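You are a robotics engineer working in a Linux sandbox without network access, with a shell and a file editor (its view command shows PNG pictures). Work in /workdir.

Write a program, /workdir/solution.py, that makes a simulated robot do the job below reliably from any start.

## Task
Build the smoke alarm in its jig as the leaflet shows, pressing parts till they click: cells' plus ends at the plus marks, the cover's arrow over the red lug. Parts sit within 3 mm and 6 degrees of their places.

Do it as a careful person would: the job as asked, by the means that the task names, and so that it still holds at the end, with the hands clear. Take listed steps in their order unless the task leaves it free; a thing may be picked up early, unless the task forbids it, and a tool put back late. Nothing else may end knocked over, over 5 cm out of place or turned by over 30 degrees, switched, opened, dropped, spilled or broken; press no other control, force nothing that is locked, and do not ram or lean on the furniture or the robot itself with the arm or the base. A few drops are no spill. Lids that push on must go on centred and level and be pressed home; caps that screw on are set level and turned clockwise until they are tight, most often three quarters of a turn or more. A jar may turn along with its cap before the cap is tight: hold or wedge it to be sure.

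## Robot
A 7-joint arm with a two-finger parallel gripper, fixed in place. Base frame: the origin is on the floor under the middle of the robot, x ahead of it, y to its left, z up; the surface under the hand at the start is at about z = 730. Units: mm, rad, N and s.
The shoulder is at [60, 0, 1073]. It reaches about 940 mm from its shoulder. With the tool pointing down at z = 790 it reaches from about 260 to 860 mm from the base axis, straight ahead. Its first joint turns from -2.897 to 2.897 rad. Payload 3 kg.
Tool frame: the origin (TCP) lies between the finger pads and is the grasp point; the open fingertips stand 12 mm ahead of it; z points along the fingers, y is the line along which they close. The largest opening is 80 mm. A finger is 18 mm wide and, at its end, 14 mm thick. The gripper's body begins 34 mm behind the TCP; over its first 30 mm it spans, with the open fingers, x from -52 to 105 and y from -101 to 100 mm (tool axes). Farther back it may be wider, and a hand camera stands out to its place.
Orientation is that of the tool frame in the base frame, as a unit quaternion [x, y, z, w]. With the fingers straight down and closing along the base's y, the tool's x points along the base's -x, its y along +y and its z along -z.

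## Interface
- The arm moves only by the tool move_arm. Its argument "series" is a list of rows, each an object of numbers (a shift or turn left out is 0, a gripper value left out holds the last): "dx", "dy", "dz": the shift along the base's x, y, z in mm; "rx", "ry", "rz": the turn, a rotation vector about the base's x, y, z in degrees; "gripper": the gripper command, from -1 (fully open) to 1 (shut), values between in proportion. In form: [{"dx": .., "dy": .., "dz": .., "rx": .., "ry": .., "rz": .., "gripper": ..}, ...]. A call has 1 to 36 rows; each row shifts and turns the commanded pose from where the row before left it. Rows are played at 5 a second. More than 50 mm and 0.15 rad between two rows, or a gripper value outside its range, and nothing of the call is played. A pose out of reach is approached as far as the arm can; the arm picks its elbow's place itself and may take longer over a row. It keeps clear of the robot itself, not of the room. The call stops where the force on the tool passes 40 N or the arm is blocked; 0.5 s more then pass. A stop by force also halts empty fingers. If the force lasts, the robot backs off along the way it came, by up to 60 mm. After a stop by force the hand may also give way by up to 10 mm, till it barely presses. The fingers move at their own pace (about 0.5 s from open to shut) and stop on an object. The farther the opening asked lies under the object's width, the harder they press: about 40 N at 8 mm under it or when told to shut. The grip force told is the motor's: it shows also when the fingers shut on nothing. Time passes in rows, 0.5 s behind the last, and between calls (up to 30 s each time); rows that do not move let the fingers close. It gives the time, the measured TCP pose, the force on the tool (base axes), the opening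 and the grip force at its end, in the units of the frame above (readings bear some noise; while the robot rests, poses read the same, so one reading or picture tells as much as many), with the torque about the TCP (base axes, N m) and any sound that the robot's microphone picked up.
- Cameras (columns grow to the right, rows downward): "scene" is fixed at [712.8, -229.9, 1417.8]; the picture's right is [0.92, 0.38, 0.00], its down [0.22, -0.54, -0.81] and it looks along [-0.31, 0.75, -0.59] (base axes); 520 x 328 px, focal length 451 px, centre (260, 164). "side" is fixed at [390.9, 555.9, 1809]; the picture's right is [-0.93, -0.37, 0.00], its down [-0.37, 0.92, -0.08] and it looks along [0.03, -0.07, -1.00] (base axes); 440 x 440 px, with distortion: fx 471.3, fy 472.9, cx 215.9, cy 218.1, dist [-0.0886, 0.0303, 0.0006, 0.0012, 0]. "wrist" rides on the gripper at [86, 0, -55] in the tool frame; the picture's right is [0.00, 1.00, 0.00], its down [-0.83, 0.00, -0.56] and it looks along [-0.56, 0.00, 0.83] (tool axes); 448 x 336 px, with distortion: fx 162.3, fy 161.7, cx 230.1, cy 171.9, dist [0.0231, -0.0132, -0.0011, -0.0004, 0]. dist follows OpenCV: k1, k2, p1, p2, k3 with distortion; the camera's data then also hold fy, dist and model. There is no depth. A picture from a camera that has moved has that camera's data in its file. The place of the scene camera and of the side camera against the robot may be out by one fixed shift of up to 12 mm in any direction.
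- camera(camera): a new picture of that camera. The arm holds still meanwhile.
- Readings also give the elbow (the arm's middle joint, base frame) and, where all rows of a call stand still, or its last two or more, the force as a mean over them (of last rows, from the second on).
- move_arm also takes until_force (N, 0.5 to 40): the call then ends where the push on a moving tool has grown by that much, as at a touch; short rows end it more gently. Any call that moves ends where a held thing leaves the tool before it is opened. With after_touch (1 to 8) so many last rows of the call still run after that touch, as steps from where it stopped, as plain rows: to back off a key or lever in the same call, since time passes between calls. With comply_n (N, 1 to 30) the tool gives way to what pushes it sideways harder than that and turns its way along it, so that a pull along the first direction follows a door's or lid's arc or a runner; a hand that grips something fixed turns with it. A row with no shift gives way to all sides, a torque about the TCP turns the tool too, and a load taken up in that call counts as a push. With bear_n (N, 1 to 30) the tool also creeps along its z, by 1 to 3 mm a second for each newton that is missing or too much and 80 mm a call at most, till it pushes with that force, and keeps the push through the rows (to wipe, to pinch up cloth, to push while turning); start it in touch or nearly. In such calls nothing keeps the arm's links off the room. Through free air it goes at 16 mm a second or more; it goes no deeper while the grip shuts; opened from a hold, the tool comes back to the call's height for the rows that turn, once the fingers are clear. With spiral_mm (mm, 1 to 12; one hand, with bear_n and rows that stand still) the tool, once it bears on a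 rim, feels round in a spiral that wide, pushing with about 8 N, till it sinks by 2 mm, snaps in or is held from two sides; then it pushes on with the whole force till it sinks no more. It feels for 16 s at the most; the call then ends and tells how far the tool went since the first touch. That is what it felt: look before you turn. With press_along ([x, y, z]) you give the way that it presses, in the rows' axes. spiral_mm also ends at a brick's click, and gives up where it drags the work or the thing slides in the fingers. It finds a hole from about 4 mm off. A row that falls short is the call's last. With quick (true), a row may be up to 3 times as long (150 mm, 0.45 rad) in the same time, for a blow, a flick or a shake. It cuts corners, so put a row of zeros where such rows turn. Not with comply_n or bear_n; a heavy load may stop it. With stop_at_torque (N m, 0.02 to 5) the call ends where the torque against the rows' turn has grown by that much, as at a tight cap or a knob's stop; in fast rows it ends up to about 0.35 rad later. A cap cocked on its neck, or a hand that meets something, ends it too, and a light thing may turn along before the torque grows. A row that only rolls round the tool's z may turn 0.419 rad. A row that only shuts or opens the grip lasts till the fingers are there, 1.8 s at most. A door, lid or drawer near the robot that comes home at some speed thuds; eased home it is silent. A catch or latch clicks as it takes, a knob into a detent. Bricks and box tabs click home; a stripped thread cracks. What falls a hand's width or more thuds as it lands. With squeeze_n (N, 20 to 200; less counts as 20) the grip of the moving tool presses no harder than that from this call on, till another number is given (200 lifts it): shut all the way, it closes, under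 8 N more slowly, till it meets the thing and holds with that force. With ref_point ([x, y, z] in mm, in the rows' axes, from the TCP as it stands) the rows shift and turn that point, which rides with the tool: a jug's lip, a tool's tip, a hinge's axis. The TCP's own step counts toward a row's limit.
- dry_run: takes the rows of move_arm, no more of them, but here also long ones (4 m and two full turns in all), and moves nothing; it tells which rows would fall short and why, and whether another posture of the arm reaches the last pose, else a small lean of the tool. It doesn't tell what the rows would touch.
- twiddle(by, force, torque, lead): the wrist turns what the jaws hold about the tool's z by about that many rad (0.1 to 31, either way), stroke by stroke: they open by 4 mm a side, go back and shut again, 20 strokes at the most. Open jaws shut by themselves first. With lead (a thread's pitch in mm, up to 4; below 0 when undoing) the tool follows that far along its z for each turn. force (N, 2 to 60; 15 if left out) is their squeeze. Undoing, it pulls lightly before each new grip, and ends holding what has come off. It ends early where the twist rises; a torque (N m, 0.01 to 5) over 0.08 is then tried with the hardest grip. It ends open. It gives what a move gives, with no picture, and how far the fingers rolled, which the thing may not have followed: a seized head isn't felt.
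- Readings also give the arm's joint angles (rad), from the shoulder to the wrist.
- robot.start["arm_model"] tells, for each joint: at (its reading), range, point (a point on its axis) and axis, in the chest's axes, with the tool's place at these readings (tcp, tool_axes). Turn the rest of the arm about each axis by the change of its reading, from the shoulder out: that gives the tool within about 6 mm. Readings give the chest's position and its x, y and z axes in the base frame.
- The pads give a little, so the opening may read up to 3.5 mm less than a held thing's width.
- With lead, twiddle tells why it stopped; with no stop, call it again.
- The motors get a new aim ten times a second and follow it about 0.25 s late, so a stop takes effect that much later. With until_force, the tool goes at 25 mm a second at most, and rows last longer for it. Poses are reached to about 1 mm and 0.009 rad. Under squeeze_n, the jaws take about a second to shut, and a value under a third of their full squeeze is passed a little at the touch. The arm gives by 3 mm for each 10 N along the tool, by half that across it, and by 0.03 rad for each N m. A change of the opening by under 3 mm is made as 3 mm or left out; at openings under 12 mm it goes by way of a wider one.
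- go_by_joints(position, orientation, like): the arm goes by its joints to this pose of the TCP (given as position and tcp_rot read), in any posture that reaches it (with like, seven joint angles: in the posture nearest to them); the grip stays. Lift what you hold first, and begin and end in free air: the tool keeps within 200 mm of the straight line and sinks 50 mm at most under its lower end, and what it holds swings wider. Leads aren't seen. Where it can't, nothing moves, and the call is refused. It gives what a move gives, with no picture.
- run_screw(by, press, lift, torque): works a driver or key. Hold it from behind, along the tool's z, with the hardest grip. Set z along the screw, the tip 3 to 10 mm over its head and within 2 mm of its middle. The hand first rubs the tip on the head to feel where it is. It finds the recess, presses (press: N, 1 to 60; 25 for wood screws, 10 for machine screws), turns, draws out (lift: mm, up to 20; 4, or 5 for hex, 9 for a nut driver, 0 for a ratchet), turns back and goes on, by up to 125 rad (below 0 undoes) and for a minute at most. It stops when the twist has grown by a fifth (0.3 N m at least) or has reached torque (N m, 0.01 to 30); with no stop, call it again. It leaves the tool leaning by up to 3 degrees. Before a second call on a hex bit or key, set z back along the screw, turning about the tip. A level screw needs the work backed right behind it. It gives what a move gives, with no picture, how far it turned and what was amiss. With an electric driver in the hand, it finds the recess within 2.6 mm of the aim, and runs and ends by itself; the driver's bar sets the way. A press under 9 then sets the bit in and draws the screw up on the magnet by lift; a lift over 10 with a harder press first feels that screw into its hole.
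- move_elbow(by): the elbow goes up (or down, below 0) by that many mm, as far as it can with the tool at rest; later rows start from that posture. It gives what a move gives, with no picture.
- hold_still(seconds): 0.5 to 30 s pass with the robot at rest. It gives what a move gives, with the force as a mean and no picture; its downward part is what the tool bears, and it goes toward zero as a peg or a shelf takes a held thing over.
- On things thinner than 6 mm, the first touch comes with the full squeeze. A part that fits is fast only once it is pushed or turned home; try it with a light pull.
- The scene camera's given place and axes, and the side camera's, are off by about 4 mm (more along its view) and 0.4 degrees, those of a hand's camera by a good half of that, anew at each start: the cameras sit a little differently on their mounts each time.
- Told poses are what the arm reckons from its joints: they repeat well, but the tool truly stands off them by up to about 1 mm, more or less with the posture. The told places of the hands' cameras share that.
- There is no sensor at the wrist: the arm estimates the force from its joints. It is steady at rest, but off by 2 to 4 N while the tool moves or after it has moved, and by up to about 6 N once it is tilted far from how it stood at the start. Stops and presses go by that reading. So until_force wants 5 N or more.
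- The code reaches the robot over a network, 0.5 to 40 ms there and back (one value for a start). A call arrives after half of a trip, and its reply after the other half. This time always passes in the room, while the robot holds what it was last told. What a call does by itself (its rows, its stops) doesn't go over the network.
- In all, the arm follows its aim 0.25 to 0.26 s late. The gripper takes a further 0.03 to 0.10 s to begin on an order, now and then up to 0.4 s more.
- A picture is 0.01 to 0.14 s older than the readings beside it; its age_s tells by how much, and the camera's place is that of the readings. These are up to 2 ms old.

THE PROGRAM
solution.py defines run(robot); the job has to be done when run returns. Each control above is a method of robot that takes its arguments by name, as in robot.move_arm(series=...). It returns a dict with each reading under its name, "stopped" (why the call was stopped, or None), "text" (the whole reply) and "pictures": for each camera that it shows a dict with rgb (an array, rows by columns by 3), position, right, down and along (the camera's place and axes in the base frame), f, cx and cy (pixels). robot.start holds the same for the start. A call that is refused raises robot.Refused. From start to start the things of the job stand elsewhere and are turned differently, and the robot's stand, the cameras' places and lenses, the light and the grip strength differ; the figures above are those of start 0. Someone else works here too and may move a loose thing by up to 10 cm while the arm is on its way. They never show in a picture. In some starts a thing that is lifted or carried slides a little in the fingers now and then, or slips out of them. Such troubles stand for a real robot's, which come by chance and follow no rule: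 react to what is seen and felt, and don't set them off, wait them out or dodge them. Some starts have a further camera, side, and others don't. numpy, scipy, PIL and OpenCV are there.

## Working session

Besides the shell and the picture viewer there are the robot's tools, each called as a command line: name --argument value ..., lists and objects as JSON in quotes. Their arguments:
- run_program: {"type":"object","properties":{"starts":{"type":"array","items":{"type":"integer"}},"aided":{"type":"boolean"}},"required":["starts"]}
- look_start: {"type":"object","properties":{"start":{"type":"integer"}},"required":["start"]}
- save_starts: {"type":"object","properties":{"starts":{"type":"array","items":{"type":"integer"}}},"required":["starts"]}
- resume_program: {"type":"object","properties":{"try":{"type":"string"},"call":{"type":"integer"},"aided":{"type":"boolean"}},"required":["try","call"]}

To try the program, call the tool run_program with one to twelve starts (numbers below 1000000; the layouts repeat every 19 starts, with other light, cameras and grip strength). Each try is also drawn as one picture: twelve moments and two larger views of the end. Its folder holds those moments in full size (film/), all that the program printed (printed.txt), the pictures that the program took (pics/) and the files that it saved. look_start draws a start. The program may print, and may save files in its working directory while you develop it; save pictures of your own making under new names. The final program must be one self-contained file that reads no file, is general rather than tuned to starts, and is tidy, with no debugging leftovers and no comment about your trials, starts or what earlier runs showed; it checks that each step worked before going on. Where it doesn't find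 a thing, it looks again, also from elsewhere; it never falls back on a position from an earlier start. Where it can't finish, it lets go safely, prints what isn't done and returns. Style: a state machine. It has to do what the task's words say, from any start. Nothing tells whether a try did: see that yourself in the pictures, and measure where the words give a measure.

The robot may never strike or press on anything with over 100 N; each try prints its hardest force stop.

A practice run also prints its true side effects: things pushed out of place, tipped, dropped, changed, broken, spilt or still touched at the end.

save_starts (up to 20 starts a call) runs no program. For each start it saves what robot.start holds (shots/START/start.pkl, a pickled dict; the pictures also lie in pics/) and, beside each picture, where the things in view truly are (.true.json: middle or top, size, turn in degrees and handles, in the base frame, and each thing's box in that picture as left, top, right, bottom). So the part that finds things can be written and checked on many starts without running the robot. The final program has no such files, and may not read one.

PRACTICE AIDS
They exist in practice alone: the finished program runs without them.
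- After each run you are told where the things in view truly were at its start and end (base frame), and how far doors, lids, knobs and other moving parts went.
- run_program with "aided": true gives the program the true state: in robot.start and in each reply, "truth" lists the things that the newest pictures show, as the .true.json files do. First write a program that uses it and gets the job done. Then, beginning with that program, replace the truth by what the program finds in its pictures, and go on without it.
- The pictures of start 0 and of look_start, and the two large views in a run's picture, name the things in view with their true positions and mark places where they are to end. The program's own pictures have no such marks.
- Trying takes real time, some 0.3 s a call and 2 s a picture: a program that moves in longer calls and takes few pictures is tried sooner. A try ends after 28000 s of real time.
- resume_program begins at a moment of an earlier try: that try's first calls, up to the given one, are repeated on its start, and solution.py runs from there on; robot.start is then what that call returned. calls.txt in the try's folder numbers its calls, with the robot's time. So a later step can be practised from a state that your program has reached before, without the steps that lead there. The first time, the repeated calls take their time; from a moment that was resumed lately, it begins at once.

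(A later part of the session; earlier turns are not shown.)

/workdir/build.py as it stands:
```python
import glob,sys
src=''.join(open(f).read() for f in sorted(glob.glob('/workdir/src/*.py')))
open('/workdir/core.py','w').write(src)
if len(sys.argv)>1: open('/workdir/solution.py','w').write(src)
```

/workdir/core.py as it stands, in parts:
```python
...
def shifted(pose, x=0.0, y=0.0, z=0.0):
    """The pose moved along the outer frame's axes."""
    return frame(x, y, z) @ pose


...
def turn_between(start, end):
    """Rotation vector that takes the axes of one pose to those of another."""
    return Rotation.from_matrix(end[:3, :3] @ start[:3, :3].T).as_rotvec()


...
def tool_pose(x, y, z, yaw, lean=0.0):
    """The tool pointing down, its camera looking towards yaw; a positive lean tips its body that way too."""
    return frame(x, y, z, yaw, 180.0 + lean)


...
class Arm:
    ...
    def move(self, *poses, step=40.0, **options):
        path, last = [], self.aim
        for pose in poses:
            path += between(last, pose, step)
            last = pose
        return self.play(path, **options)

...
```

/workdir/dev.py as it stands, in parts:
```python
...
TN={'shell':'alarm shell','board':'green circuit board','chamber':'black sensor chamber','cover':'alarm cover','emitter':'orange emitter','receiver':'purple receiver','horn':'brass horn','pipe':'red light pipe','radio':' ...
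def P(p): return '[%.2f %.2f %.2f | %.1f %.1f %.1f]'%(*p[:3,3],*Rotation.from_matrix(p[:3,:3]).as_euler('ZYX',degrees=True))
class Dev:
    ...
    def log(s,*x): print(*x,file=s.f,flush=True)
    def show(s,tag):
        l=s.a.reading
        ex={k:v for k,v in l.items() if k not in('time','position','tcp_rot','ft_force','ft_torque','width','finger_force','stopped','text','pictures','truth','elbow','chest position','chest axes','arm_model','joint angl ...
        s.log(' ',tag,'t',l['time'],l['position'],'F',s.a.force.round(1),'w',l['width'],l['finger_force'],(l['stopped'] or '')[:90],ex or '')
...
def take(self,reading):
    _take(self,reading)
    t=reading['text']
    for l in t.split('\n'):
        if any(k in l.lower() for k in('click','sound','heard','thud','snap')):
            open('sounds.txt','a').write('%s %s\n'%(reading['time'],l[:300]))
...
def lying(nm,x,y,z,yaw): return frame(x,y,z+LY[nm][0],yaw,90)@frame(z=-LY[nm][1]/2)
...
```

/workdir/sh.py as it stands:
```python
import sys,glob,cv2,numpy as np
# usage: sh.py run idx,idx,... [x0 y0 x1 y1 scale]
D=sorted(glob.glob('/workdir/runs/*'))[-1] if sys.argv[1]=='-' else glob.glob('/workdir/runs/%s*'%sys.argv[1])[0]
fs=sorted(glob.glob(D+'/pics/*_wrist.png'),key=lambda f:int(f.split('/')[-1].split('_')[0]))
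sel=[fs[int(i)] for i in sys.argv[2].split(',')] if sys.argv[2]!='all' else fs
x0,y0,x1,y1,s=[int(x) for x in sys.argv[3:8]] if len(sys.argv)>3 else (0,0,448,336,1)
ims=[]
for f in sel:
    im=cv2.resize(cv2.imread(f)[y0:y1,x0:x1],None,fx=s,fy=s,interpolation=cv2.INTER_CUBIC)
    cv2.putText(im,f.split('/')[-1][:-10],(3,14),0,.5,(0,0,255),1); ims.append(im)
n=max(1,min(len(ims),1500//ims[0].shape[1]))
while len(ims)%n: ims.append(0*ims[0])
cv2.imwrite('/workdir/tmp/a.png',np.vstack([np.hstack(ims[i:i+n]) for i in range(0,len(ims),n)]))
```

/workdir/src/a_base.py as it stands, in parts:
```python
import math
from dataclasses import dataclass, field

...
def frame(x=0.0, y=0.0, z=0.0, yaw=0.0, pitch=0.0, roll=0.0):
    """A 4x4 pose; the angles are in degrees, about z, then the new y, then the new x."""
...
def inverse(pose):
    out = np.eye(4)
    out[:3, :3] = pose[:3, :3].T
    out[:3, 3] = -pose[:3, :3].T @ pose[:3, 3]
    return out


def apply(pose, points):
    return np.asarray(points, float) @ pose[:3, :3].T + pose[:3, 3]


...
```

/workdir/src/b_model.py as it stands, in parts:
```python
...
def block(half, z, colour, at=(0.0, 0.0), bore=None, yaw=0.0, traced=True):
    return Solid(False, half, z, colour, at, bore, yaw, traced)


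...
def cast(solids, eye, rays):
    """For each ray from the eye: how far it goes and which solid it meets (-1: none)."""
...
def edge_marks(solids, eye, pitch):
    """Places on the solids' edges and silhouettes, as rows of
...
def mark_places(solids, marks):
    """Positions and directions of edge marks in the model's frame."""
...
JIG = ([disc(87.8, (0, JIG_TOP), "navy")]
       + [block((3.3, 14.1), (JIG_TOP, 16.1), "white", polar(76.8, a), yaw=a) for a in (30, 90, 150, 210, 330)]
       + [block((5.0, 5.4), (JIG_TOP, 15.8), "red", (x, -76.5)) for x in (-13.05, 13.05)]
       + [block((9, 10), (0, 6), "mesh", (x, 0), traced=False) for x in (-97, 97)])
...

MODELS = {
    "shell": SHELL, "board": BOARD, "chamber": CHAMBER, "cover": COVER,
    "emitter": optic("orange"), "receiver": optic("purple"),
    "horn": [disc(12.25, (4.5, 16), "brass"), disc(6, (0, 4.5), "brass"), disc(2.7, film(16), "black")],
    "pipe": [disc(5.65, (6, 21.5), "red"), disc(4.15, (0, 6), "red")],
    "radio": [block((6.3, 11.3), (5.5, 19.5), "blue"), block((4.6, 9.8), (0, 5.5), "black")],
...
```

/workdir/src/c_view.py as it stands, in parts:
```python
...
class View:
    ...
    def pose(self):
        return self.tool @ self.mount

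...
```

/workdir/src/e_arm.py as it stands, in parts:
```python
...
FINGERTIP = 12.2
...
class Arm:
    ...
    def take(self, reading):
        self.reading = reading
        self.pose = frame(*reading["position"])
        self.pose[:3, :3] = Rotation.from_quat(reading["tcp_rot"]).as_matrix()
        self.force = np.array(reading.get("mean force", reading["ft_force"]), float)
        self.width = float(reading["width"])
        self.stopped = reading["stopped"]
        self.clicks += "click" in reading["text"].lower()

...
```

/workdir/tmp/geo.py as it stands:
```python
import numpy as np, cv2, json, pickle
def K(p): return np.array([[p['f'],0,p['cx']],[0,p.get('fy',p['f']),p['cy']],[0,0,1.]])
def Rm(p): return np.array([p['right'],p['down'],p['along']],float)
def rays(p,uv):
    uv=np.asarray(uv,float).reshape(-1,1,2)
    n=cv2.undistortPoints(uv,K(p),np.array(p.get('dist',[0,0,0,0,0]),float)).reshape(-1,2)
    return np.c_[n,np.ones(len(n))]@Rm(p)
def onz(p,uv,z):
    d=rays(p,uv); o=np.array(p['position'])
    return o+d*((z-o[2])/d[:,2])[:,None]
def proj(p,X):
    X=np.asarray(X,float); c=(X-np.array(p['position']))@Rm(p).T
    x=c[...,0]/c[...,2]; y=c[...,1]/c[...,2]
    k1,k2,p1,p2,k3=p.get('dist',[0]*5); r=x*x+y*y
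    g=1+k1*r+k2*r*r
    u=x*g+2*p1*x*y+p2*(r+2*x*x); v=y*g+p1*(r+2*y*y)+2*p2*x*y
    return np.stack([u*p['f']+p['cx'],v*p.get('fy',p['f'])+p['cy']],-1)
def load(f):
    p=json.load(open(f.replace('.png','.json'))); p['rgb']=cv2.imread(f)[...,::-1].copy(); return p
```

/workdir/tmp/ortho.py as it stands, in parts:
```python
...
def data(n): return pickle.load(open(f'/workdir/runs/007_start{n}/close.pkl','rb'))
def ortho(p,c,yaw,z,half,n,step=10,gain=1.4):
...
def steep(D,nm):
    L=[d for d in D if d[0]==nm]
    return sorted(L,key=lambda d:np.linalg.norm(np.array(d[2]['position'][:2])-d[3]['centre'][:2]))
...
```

View /workdir/tmp/0_side.png

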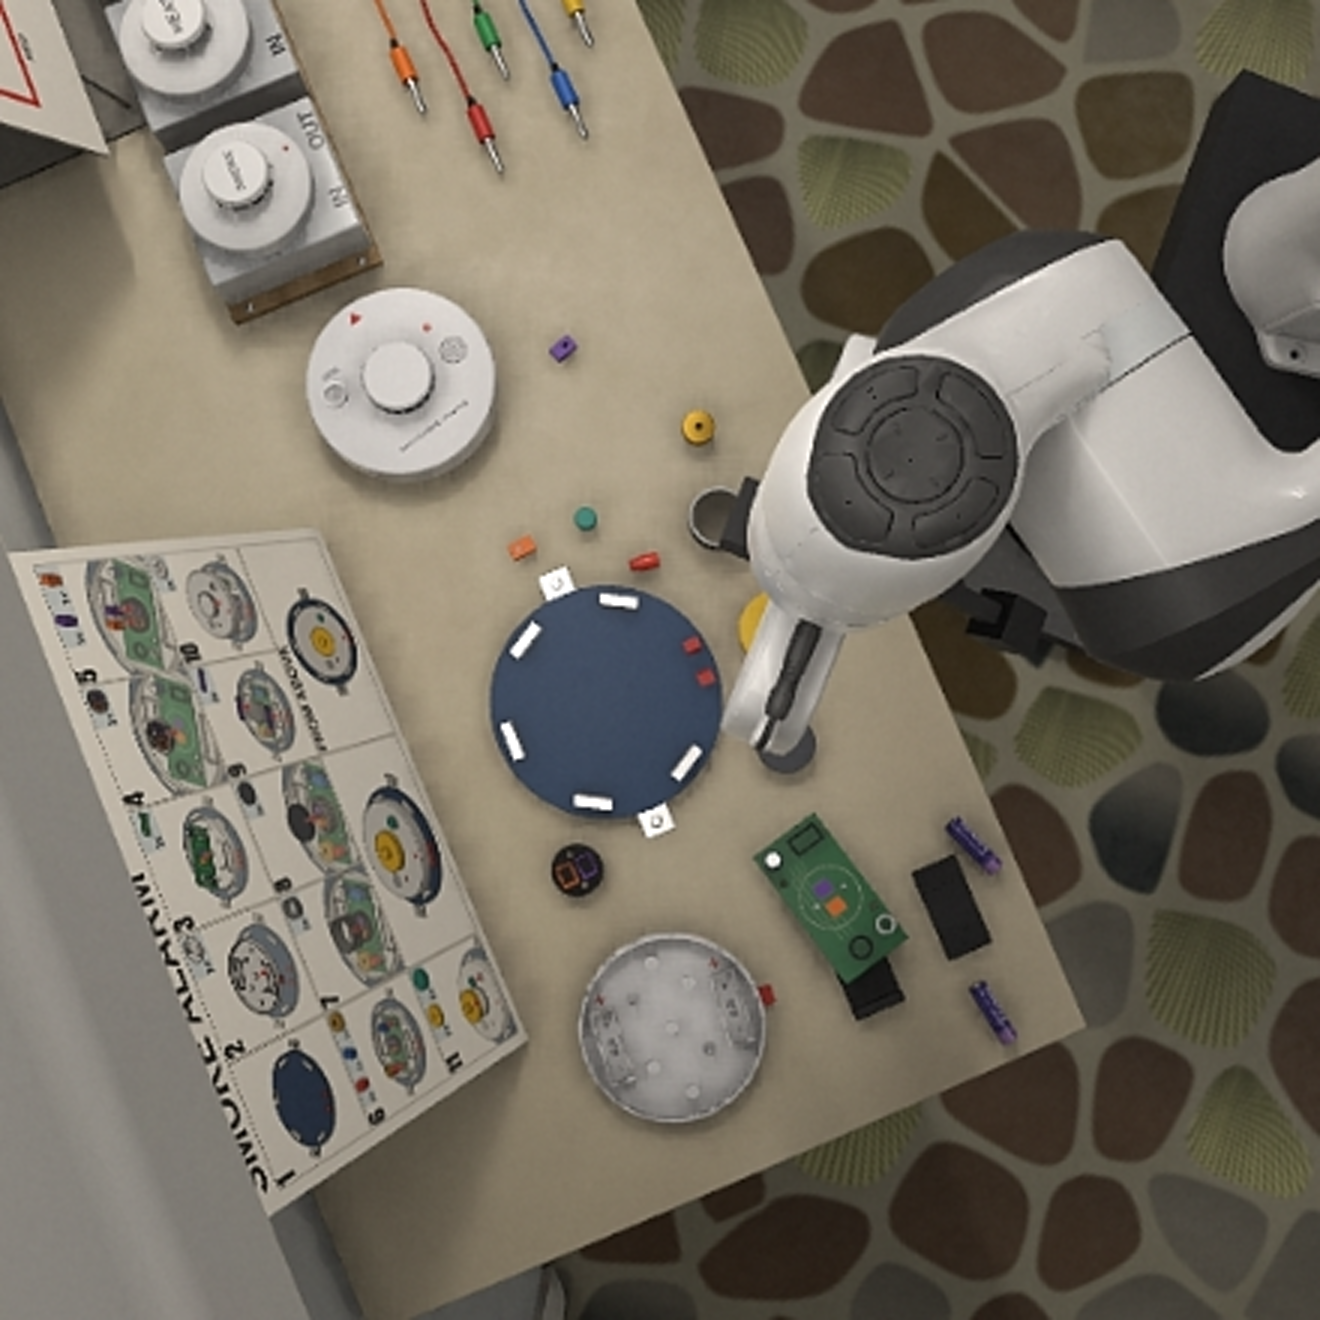

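```bash
cd /workdir && python3 - <<'E'
import sys; sys.path.insert(0,'tmp')
from ortho import *
import json,glob
t=[]
for n in (0,6):
    D=data(n)
    for nm in('orange emitter','purple receiver','blue radio module','red light pipe'):
        L=steep(D,nm)
        for d in (L[0],L[-1]): t.append(ortho(d[2],d[3]['centre'],d[3]['yaw'],737,22,300,step=0))
cv2.imwrite('tmp/a.png',np.vstack([np.hstack(t[i:i+4]) for i in range(0,16,4)]))
for s in range(19):
    for f in glob.glob(f'shots/{s}/pics/*.true.json'):
        L=[t for t in json.load(open(f))['things'] if t['name']=='leaflet']
        if L: print(s,L[0]['centre'],L[0]['yaw'],L[0]['size']); break
E
```

```text
0 [621.0, 706.0, 863.0] -45.0 [420.0, 193.0, 265.0]
5 [657.0, 671.0, 863.0] -45.0 [420.0, 193.0, 265.0]
6 [789.0, 10.0, 863.0] -90.0 [420.0, 193.0, 265.0]
9 [528.0, 625.0, 863.0] -47.0 [420.0, 193.0, 265.0]
```

View /workdir/tmp/a.png

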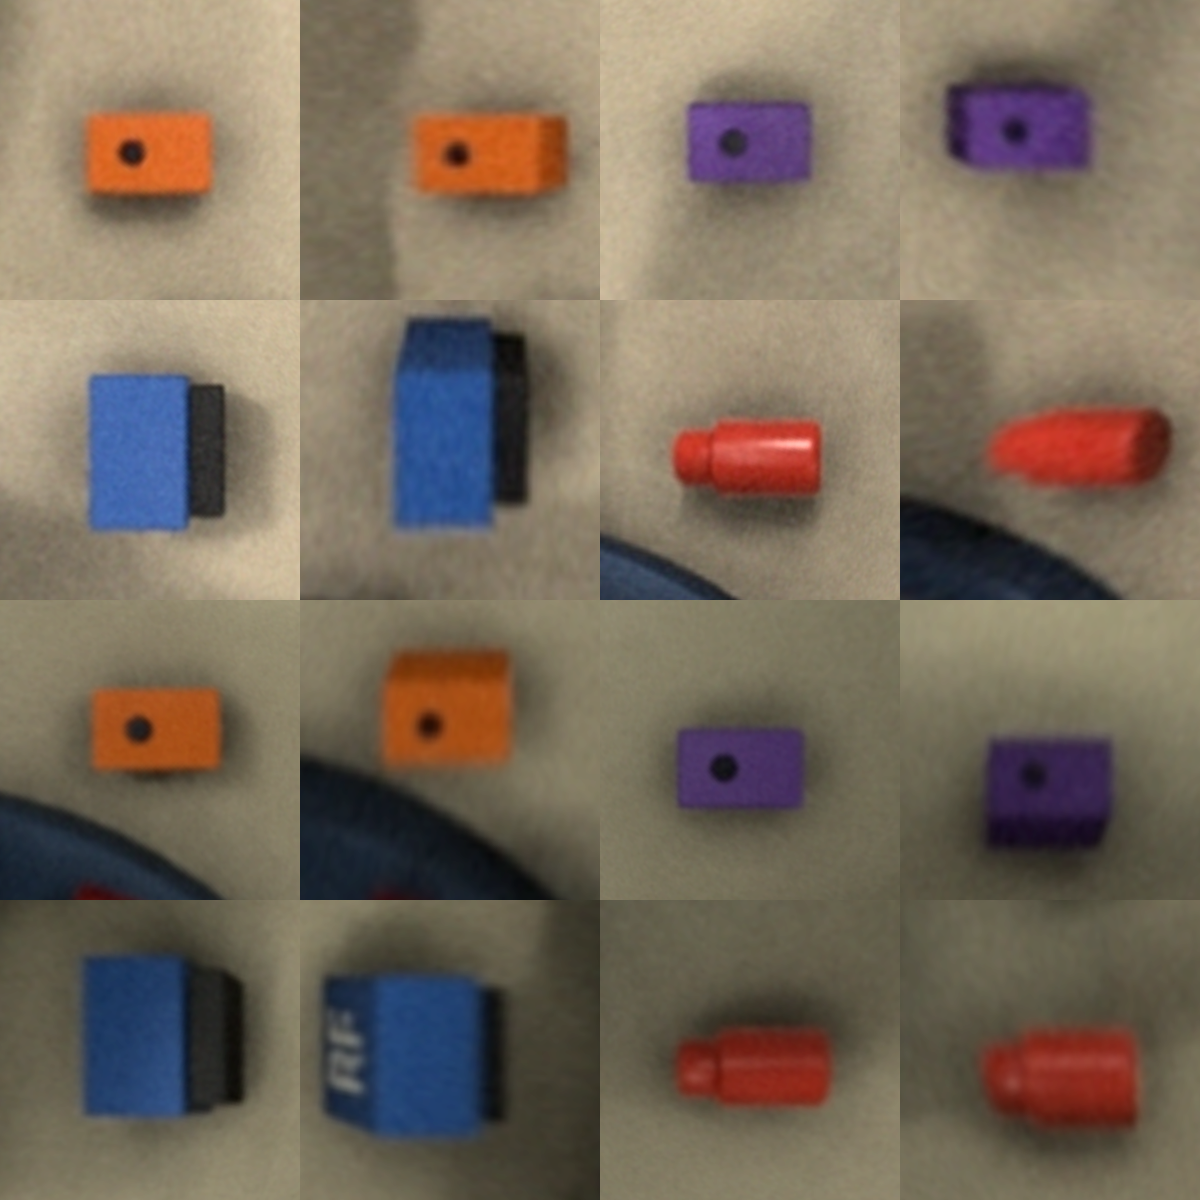

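```bash
cd /workdir && cat tmp/close.py; ls runs/003_start6/pics/*wrist.png runs/004_start6/pics/*wrist.png; python3 sh.py 003 all 0 0 448 336 1
```

```text
import sys; sys.path.insert(0,'/workdir/tmp')
from geo import *
import glob,os
f=glob.glob('/workdir/runs/004_start6/**/close.pkl',recursive=True)[0]
D=pickle.load(open(f,'rb'))
def virt(p,c,half,n=480):
    """pinhole view aimed at c, upright"""
    o=np.array(p['position']); a=np.array(c,float)-o; d=np.linalg.norm(a); a/=d
    r=-np.array(p['right']); r=r-a*(r@a); r/=np.linalg.norm(r); dn=np.cross(a,r)
    g=np.linspace(-half,half,n); U,V=np.meshgrid(g,g)
    uv=proj(p,np.array(c)+U[...,None]*r+V[...,None]*dn).astype(np.float32)
    return np.clip(cv2.remap(p['rgb'],uv[...,0],uv[...,1],cv2.INTER_LANCZOS4)[...,::-1]*1.4,0,255).astype(np.uint8)
def sheet(names,out,n=480):
    rows=[]
    for nm in names:
        L=[d for d in D if d[0]==nm]
        for i in range(0,len(L),4):
            r=[virt(d[2],d[3]['centre'],max(d[3]['size'])*0.62+4,n) for d in L[i:i+4]]
            r+=[np.zeros_like(r[0])]*(4-len(r)); rows.append(np.hstack(r))
    cv2.imwrite(out,np.vstack(rows))
if __name__=='__main__':
    print([(d[0],d[1]) for d in D])
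    sheet(['alarm shell','green circuit board','jig','alarm cover'],'/workdir/tmp/a.png')
    sheet(['insect screen','black sensor chamber','purple receiver','brass horn','blue radio module'],'/workdir/tmp/b.png',400)
    sheet(['red light pipe','grey chamber lid','purple cell','teal test button','yellow dust cap'],'/workdir/tmp/c.png',340)
runs/003_start6/pics/000_wrist.png
runs/003_start6/pics/003_wrist.png
runs/003_start6/pics/005_wrist.png
runs/003_start6/pics/008_wrist.png
runs/003_start6/pics/010_wrist.png
runs/003_start6/pics/012_wrist.png
runs/003_start6/pics/014_wrist.png
runs/003_start6/pics/017_wrist.png
runs/003_start6/pics/019_wrist.png
runs/003_start6/pics/021_wrist.png
runs/003_start6/pics/023_wrist.png
runs/003_start6/pics/025_wrist.png
runs/003_start6/pics/028_wrist.png
runs/003_start6/pics/030_wrist.png
runs/003_start6/pics/032_wrist.png
runs/003_start6/pics/034_wrist.png
runs/003_start6/pics/036_wrist.png
runs/004_start6/pics/000_wrist.png
runs/004_start6/pics/005_wrist.png
runs/004_start6/pics/009_wrist.png
runs/004_start6/pics/014_wrist.png
runs/004_start6/pics/019_wrist.png
runs/004_start6/pics/023_wrist.png
runs/004_start6/pics/028_wrist.png
runs/004_start6/pics/033_wrist.png
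runs/004_start6/pics/038_wrist.png
runs/004_start6/pics/042_wrist.png
runs/004_start6/pics/047_wrist.png
runs/004_start6/pics/052_wrist.png
runs/004_start6/pics/057_wrist.png
runs/004_start6/pics/061_wrist.png
runs/004_start6/pics/066_wrist.png
runs/004_start6/pics/071_wrist.png
runs/004_start6/pics/076_wrist.png
runs/004_start6/pics/080_wrist.png
runs/004_start6/pics/085_wrist.png
runs/004_start6/pics/090_wrist.png
runs/004_start6/pics/095_wrist.png
runs/004_start6/pics/099_wrist.png
runs/004_start6/pics/104_wrist.png
runs/004_start6/pics/109_wrist.png
runs/004_start6/pics/114_wrist.png
runs/004_start6/pics/118_wrist.png
runs/004_start6/pics/123_wrist.png
runs/004_start6/pics/128_wrist.png
runs/004_start6/pics/132_wrist.png
runs/004_start6/pics/137_wrist.png
runs/004_start6/pics/141_wrist.png
runs/004_start6/pics/146_wrist.png
runs/004_start6/pics/150_wrist.png
runs/004_start6/pics/154_wrist.png
runs/004_start6/pics/159_wrist.png
runs/004_start6/pics/163_wrist.png
runs/004_start6/pics/168_wrist.png
runs/004_start6/pics/172_wrist.png
runs/004_start6/pics/177_wrist.png
runs/004_start6/pics/181_wrist.png
runs/004_start6/pics/185_wrist.png
runs/004_start6/pics/190_wrist.png
runs/004_start6/pics/194_wrist.png
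runs/004_start6/pics/198_wrist.png
runs/004_start6/pics/203_wrist.png
runs/004_start6/pics/207_wrist.png
runs/004_start6/pics/211_wrist.png
runs/004_start6/pics/215_wrist.png
runs/004_start6/pics/219_wrist.png
runs/004_start6/pics/224_wrist.png
runs/004_start6/pics/228_wrist.png
runs/004_start6/pics/232_wrist.png
runs/004_start6/pics/236_wrist.png
runs/004_start6/pics/240_wrist.png
runs/004_start6/pics/245_wrist.png
runs/004_start6/pics/249_wrist.png
runs/004_start6/pics/253_wrist.png
runs/004_start6/pics/257_wrist.png
runs/004_start6/pics/261_wrist.png
runs/004_start6/pics/265_wrist.png
runs/004_start6/pics/270_wrist.png
runs/004_start6/pics/274_wrist.png
runs/004_start6/pics/278_wrist.png
runs/004_start6/pics/282_wrist.png
runs/004_start6/pics/286_wrist.png
runs/004_start6/pics/291_wrist.png
runs/004_start6/pics/295_wrist.png
```

View /workdir/tmp/a.png

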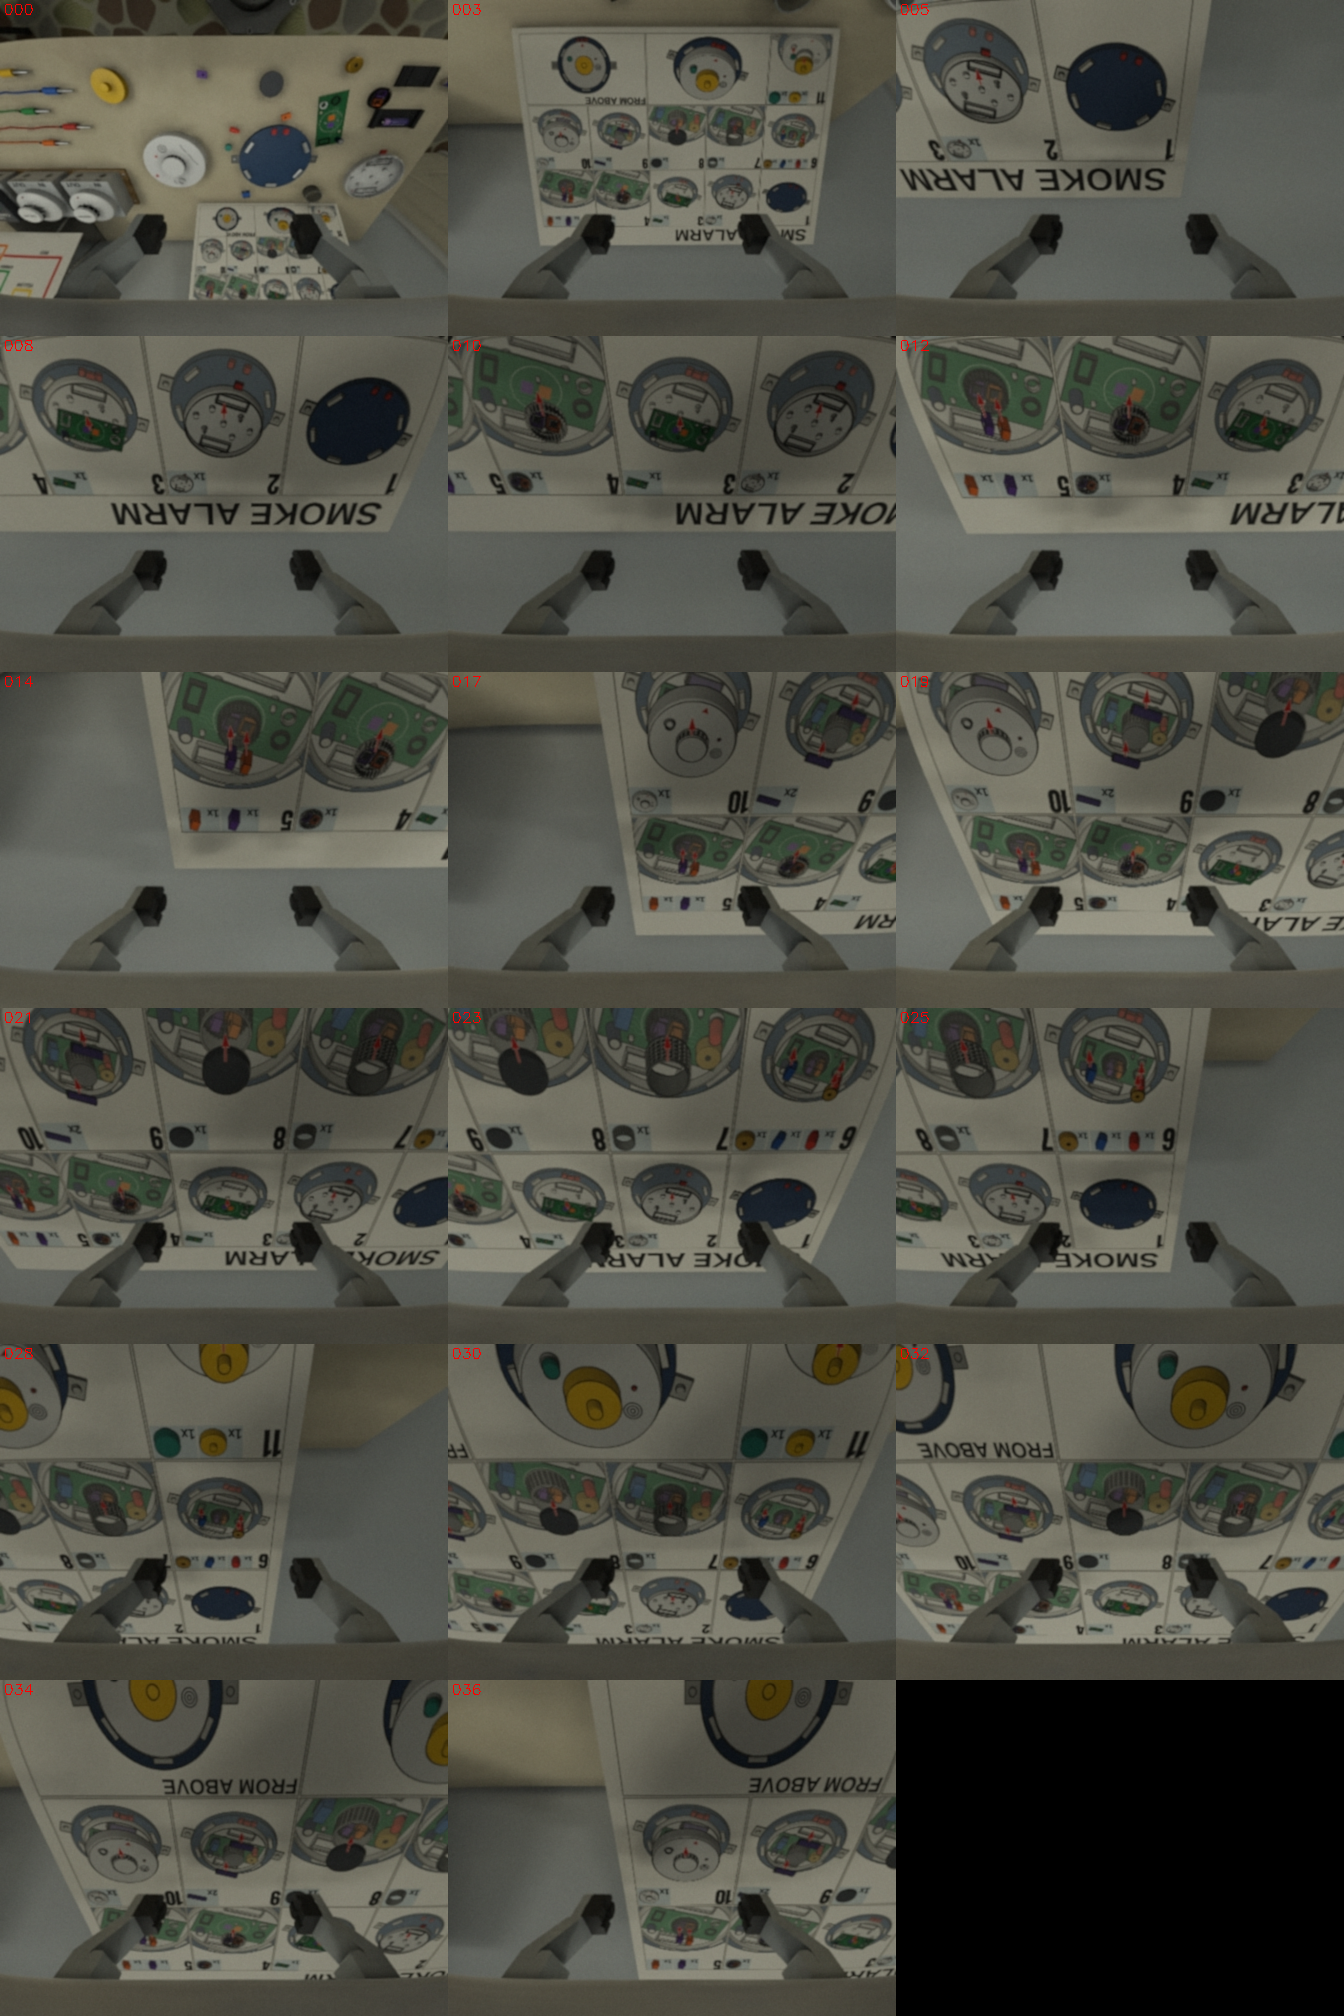

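```bash
cd /workdir
cat > src/f_room.py <<'E'

# ---------------------------------------------------------------- room for the hand

MARGINS = (1, 2, 4, 7, 11)
LEAFLET = [block((210, 150), (-2, 0), "white", (0, 150))]


def box_points(x, y, z, pitch):
    """A grid of points over the faces of a box."""
    axes = [np.linspace(low, high, max(2, math.ceil(abs(high - low) / pitch) + 1)) for low, high in (x, y, z)]
    grid = np.stack(np.meshgrid(*axes, indexing="ij"), -1)
    on_face = np.ones(grid.shape[:3], bool)
    on_face[1:-1, 1:-1, 1:-1] = False
    return grid[on_face]


HAND_BODY = np.vstack([box_points((-22, 22), (-101, 101), (-50, -34), 7),
                       box_points((-31, 31), (-101, 101), (-100, -50), 9),
                       box_points((-54, -30), (-35, 35), (-85, -48), 7),
                       box_points((30, 76), (-14, 14), (-83, -62), 7),
                       box_points((76, 98), (-14, 14), (-83, -52), 7),
                       box_points((98, 108), (-14, 14), (-83, -62), 7),
                       box_points((-55, 55), (-55, 55), (-280, -100), 22)])


@lru_cache(maxsize=None)
def finger_points(width, opening):
    """The space that the fingers sweep between an opening and a part's width."""
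    near, far = width / 2, opening / 2
    one = np.vstack([box_points((-9, 9), (near, far + 14.5), (-8, FINGERTIP), 2),
                     box_points((-10, 10), (near, far + 20), (-17, -8), 4),
                     box_points((-11, 11), (near, far + 27), (-34, -17), 5)])
    return np.vstack([one, one * (1, -1, 1)])


def corner_points(solids):
    """Points on the outlines of a model's solids."""
    return mark_places(solids, edge_marks([replace(s, traced=True) for s in solids], np.zeros(3), 4))[0]


def widened(heights, margin):
    return cv2.dilate(heights, cv2.getStructuringElement(cv2.MORPH_ELLIPSE, (2 * margin + 1,) * 2))


class Thing:
    """A model at a pose."""

    def __init__(self, kind, pose, score=1.0):
        self.kind, self.pose, self.score = kind, pose, score
        self.solids = MODELS[kind]

    @cached_property
    def outline(self):
        return apply(self.pose, corner_points(self.solids))

    @property
    def centre(self):
        return (self.outline.min(0) + self.outline.max(0)) / 2

    @cached_property
    def patch(self):
        """Its corner in the base frame, and its heights on a millimetre grid, widened by each margin."""
        low = np.floor(self.outline.min(0)[:2]).astype(int) - MARGINS[-1] - 1
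        high = np.ceil(self.outline.max(0)[:2]).astype(int) + MARGINS[-1] + 2
        x, y = np.mgrid[low[0]:high[0], low[1]:high[1]]
        eye = self.centre + (0, 0, 1e5)
        rays = np.c_[x.ravel(), y.ravel(), np.full(x.size, self.centre[2])] - eye
        back = inverse(self.pose)
        reach = cast(self.solids, apply(back, eye), rays @ back[:3, :3].T)[0]
        heights = np.where(np.isfinite(reach), eye[2] + reach * rays[:, 2], 0).reshape(x.shape).astype(np.float32)
        return low, np.array([widened(heights, margin) for margin in MARGINS])


class Relief:
    """The heights of all that stands on the table, against which poses of the hand are checked."""

    def __init__(self, patches, table):
        self.table = table
        self.low = np.min([low for low, _ in patches], axis=0) - 1
        size = np.max([low + maps.shape[1:] for low, maps in patches], axis=0) + 1 - self.low
        self.maps = np.zeros((len(MARGINS), *size), np.float32)
        for low, maps in patches:
            x, y = low - self.low
            window = self.maps[:, x:x + maps.shape[1], y:y + maps.shape[2]]
            np.maximum(window, maps, out=window)

    def gap(self, points, level):
        """The least height of the points over the things, these widened by one of the margins."""
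        cells = np.clip(np.rint(points[:, :2]).astype(int) - self.low, 0, np.array(self.maps.shape[1:]) - 1)
        return float((points[:, 2] - self.maps[level, cells[:, 0], cells[:, 1]]).min())

    def room(self, tool, width, opening):
        """The widest margin that the hand keeps at a pose, or 0 where it would touch something."""
        body, fingers = apply(tool, HAND_BODY), apply(tool, finger_points(width, opening))
        if body[:, 2].min() < self.table + 2.5 or fingers[:, 2].min() < self.table + 0.3:
            return 0
        kept = 0
        for level, margin in enumerate(MARGINS):
            if self.gap(fingers, level) < 0.5 or self.gap(body, max(level, 2)) < 3:
                break
            kept = margin
        return kept
E
python3 - <<'E'
s=open('/workdir/src/a_base.py').read()
s=s.replace("from dataclasses import dataclass, field","from dataclasses import dataclass, replace\nfrom functools import cached_property, lru_cache")
open('/workdir/src/a_base.py','w').write(s)
s=open('/workdir/src/f_room.py').read()
s=s.replace('LEAFLET = [block((210, 150), (-2, 0), "white", (0, 150))]\n','')
open('/workdir/src/f_room.py','w').write(s)
s=open('/workdir/src/b_model.py').read()
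s=s.replace('''MODELS = {
''','''MODELS = {
    "jig": JIG, "leaflet": [block((210, 150), (-2, 0), "white", (0, 150))],
''')
open('/workdir/src/b_model.py','w').write(s)
s=open('/workdir/src/e_arm.py').read()
s=s.replace('''self.clicks += "click" in reading["text"].lower()''','''self.clicks += any(word in str(reading.get("heard")) for word in ("snap", "click"))''')
open('/workdir/src/e_arm.py','w').write(s)
E
python3 build.py; cat >> dev.py <<'E'
def from_truth(t,z0):
    nm=[k for k,v in TN.items() if v==t['name']]
    if not nm: return None
    nm=nm[0]; c=t['centre']
    if nm=='cell': return Thing(nm,frame(*c,t['yaw'],90))
    if t['tilt']>60: return Thing(nm,lying(nm,c[0],c[1],z0,t['yaw']+(0 if nm=='pipe' else 180)))
    return Thing(nm,frame(c[0],c[1],z0,t['yaw'])@frame(0,5 if nm=='shell' else 0))
def leaflet(jig): return Thing('leaflet',jig@frame(0,153,0,0,0,62))
E
python3 - <<'E'
from dev import *
import time
S=pickle.load(open('tmp/st_chamber.pkl','rb')); jig=S['jig']; z0=jig[2,3]
th=[x for x in (from_truth(t,z0) for t in S['truth']) if x and x.kind not in('shell','board','chamber','emitter')]+[Thing('jig',jig),leaflet(jig)]+[Thing(k,S[k]) for k in('shell','board','chamber')]
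t=time.time(); R=Relief([x.patch for x in th],z0); print(time.time()-t,R.maps.shape,len(HAND_BODY),len(finger_points(11,24)))
t=time.time(); R=Relief([x.patch for x in th],z0); print(time.time()-t)
for z in(745.7,752,756,759,762,765):
    T=tool_pose(435.9,14.4,z,290.4,50); t=time.time(); print(z,R.room(T,11,24),R.gap(apply(T,HAND_BODY),0),time.time()-t)
cv2.imwrite('tmp/a.png',np.clip((R.maps[0]-z0)*5,0,255))
E
```

```text
0.08154535293579102 (5, 533, 749) 2082 1904
0.008397817611694336
745.7 0 -20.501925718158418 0.0004134178161621094
752 0 -14.201925718158463 0.0001850128173828125
756 0 -10.201925718158463 0.0001704692840576172
759 0 -7.2019257181584635 0.0001666545867919922
762 0 -4.2019257181584635 0.0002524852752685547
765 0 -1.2019257181584635 0.00022530555725097656[ WARN:0@0.349] global loadsave.cpp:1063 imwrite_ Unsupported depth image for selected encoder is fallbacked to CV_8U.
```

```bash
cd /workdir && cat > solution.py <<'E'
import sys; sys.path.insert(0,'/workdir')
from dev import *
def run(robot):
    d=Dev(robot,'/workdir/tmp/st_chamber.pkl'); a=d.a
    q=lambda: np.round(a.reading['joint angles'],2)
    a.move(shifted(a.aim,z=50),tool_pose(480,0,850,180)); d.log(q(),a.reading['elbow']); d.show('a')
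    a.take(robot.move_elbow(by=300)); d.log(q(),a.reading['elbow'],a.reading['stopped'],P(a.pose),a.reading['time']); d.log(a.reading['text'][:400])
    a.move(tool_pose(480,0,850,0)); d.log(q(),a.reading['elbow']); d.show('a')
    a.take(robot.move_elbow(by=300)); d.log(q(),a.reading['elbow'],a.reading['stopped'],P(a.pose),a.reading['time'])
    def dry(poses):
        rows=[];last=a.aim
        for p in poses:
            v=np.r_[p[:3,3]-last[:3,3],np.degrees(turn_between(last,p))]; rows.append(dict(zip(("dx","dy","dz","rx","ry","rz"),map(float,v)))); last=p
        return robot.dry_run(series=rows)
    r=dry([tool_pose(400,0,800,0)]); d.log({k:v for k,v in r.items() if k!='pictures'})
    r=dry([tool_pose(200,0,800,0)]); d.log({k:v for k,v in r.items() if k!='pictures'})
    for z in(745,800,860):
      for yaw in(0,90,180,-90):
        r=dry([tool_pose(440,0,z,yaw/2),tool_pose(440,0,z,yaw)]+[tool_pose(x,0,z,yaw) for x in range(420,240,-20)]); d.log(z,yaw,r['text'][:200].replace('\n',' '))
    for yaw in(0,90,180):
        a.move(tool_pose(440,0,820,yaw)); a.take(robot.move_elbow(by=300))
        a.move(tool_pose(300,0,820,yaw),step=10); d.show('in %d'%yaw); d.log(q(),a.reading['stopped'])
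        a.move(tool_pose(440,0,820,yaw))
    robot.camera(camera='scene')
E
```

```text
(no output)
```

resume_program --try "009_start6" --call 142

```text
start 6: the program ran to its end; ended at 225 s after 31 calls; force stops 0; side effects: none; picture: runs/011_start6/film.png
truly, at the start (base frame, mm): alarm shell middle [590.0, 278.0, 738.0], turned -85.0 degrees; green circuit board middle [446.0, 120.0, 739.0], turned 12.0 degrees; insect screen middle [646.0, 130.0, 743.0], turned -18.0 degrees; black sensor chamber middle [399.0, 199.0, 735.0], turned 179.0 degrees; orange emitter middle [434.0, 20.0, 734.0], turned 110.0 degrees; purple receiver middle [356.0, -153.0, 734.0], turned -97.0 degrees; brass horn middle [343.0, 122.0, 738.0], turned -16.0 degrees; blue radio module middle [655.0, -54.0, 736.0], turned 13.0 degrees; red light pipe middle [463.0, -90.0, 736.0], turned -108.0 degrees; grey chamber lid middle [373.0, -21.0, 736.0], turned 65.0 degrees; purple cell middle [371.0, 336.0, 737.0], turned 80.0 degrees; purple cell middle [445.0, 250.0, 740.0], turned -89.0 degrees; alarm cover middle [539.0, -232.0, 752.0], turned 33.0 degrees; teal test button middle [504.0, -105.0, 736.0], turned -160.0 degrees; yellow dust cap middle [376.0, -330.0, 744.0], turned -172.0 degrees; leaflet middle [789.0, 10.0, 863.0], turned -90.0 degrees
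truly, at the end (base frame, mm): alarm shell middle [535.0, 11.0, 748.0], turned -90.0 degrees; green circuit board middle [540.0, 11.0, 757.0], turned -89.0 degrees; insect screen middle [646.0, 130.0, 743.0], turned -18.0 degrees; black sensor chamber middle [540.0, 11.0, 755.0], turned -89.0 degrees; orange emitter middle [434.0, 20.0, 734.0], turned 110.0 degrees; purple receiver middle [356.0, -153.0, 734.0], turned -97.0 degrees; brass horn middle [343.0, 122.0, 738.0], turned -16.0 degrees; blue radio module middle [655.0, -54.0, 736.0], turned 13.0 degrees; red light pipe middle [463.0, -90.0, 736.0], turned -108.0 degrees; grey chamber lid middle [373.0, -21.0, 736.0], turned 65.0 degrees; purple cell middle [371.0, 336.0, 737.0], turned 80.0 degrees; purple cell middle [445.0, 250.0, 740.0], turned -89.0 degrees; alarm cover middle [539.0, -232.0, 752.0], turned 33.0 degrees; teal test button middle [504.0, -105.0, 736.0], turned -160.0 degrees; yellow dust cap middle [376.0, -330.0, 744.0], turned -172.0 degrees; leaflet middle [789.0, 10.0, 863.0], turned -90.0 degrees
```

```bash
cd /workdir && D=$(ls -d runs/* | tail -1); cat $D/log.txt
```

```text
[-1.48  0.57  1.34  2.59 -1.01  0.67 -2.44] [157.0, -180.1, 1328.3]
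  a t 190.0 [479.2, 0.9, 848.9] F [ 1.2 -0.8  1. ] w 79.8 0.1  
[-1.18  0.22  1.09  2.65 -0.48  0.43 -2.8 ] [167.9, -69.9, 1373.1] None [479.70 1.40 849.00 | -0.3 -0.1 -179.9] 191.4
time: 191.4
position: [479.7, 1.4, 849.0]
tcp_rot: [1.0, -0.003, 0.001, -0.001]
ft_force: [-1.2, -1.3, -1.1]
ft_torque: [-0.01, 0.05, 0.12]
width: 79.8
finger_force: 0.1
joint angles: [-1.176, 0.22, 1.091, 2.646, -0.475, 0.433, -2.796]
elbow: [167.9, -69.9, 1373.1]
out of reach, approached as far as the arm can: row 1
chest position: [0.1, 0.0, 1073.1]
chest axes: [[1.0, 0.0, 0.0], [0.0, 1.0, -0.0
[-0.6   0.11  0.58  2.66 -0.17  0.4   0.13] [169.9, -21.0, 1380.1]
  a t 196.8 [479.8, 1.1, 849.4] F [-1.3 -0.4 -0.1] w 79.8 0.0  
[-0.61  0.11  0.58  2.66 -0.17  0.4   0.13] [169.9, -21.0, 1380.1] None [479.80 0.80 849.50 | 179.7 -0.1 -179.7] 197.6
{'stopped': None, 'text': 'every row is in reach', 'every row is in reach': ''}
{'stopped': None, 'text': 'would fall short: row 1 (row 1: joint 4 at its end (1 is at the shoulder); short by 113.0 mm and 0.0 rad; no clear posture reaches the last pose from here; it does with the tool turned by [0.0, 0.524, 0.0] rad about the base axes)', 'would fall short': 'row 1 (row 1: joint 4 at its end (1 is at the shoulder); short by 113.0 mm and 0.0 rad; no clear posture reaches the last pose from here; it does with the tool turned by [0.0, 0.524, 0.0] rad about the base axes)'}
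745 0 would fall short: row 11 (row 11: joint 4, 6 at its end (1 is at the shoulder); short by 12.0 mm and 0.0 rad; no clear posture reaches the last pose from here; it does with the tool turned by [-0.192,
745 90 would fall short: row 11 (row 11: the arm would meet the robot's body; short by 5.0 mm and 0.0 rad; no clear posture reaches the last pose from here; it does with the tool turned by [-0.192, 0.192, 0.
745 180 every row is in reach
745 -90 every row is in reach
800 0 would fall short: row 10, 11 (row 10: joint 4 at its end (1 is at the shoulder); short by 19.0 mm and 0.0 rad; another posture of the arm reaches the last pose)
800 90 would fall short: row 10, 11 (row 10: joint 4 at its end (1 is at the shoulder); short by 19.0 mm and 0.0 rad; another posture of the arm reaches the last pose)
800 180 would fall short: row 8, 9, 10, 11 (row 8: joint 4, 7 at its end (1 is at the shoulder); short by 16.0 mm and 0.0 rad; another posture of the arm reaches the last pose)
800 -90 would fall short: row 10, 11 (row 10: joint 4 at its end (1 is at the shoulder); short by 19.0 mm and 0.0 rad; another posture of the arm reaches the last pose)
860 0 would fall short: row 9, 10, 11 (row 9: joint 4 at its end (1 is at the shoulder); short by 19.0 mm and 0.0 rad; another posture of the arm reaches the last pose)
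860 90 would fall short: row 8, 9, 10, 11 (row 8: joint 4 at its end (1 is at the shoulder); short by 4.0 mm and 0.0 rad; another posture of the arm reaches the last pose)
860 180 would fall short: row 7, 8, 9, 10, 11 (row 7: joint 4, 7 at its end (1 is at the shoulder); short by 7.0 mm and 0.0 rad; another posture of the arm reaches the last pose)
860 -90 would fall short: row 9, 10, 11 (row 9: joint 4 at its end (1 is at the shoulder); short by 19.0 mm and 0.0 rad; another posture of the arm reaches the last pose)
  in 0 t 203.1 [309.4, 1.1, 818.8] F [-0.9 -3.4 -0.1] w 79.8 0.1  {'out of reach, approached as far as the arm can': 'row 14 (row 14: joint 4 at its end (1 is at the shoulder); short by 10.0 mm and 0.0 rad)'}
[-1.05 -0.95  1.66  3.03  1.57  0.94 -0.91] None
  in 90 t 214.7 [310.0, 0.5, 818.7] F [-0.9 -1.3  0.6] w 79.8 0.1  
[-1.05 -0.92  1.65  3.03  1.57  0.91 -2.48] None
  in 180 t 222.8 [344.3, 1.0, 818.7] F [ 1.3 -2.7  0.8] w 79.8 0.1  {'out of reach, approached as far as the arm can': "row 11 (row 11: the arm would meet the robot's body; short by 5.0 mm and 0.0 rad)"}
[-2.1   0.13  1.88  3.03 -0.7   0.18 -2.67] None
```

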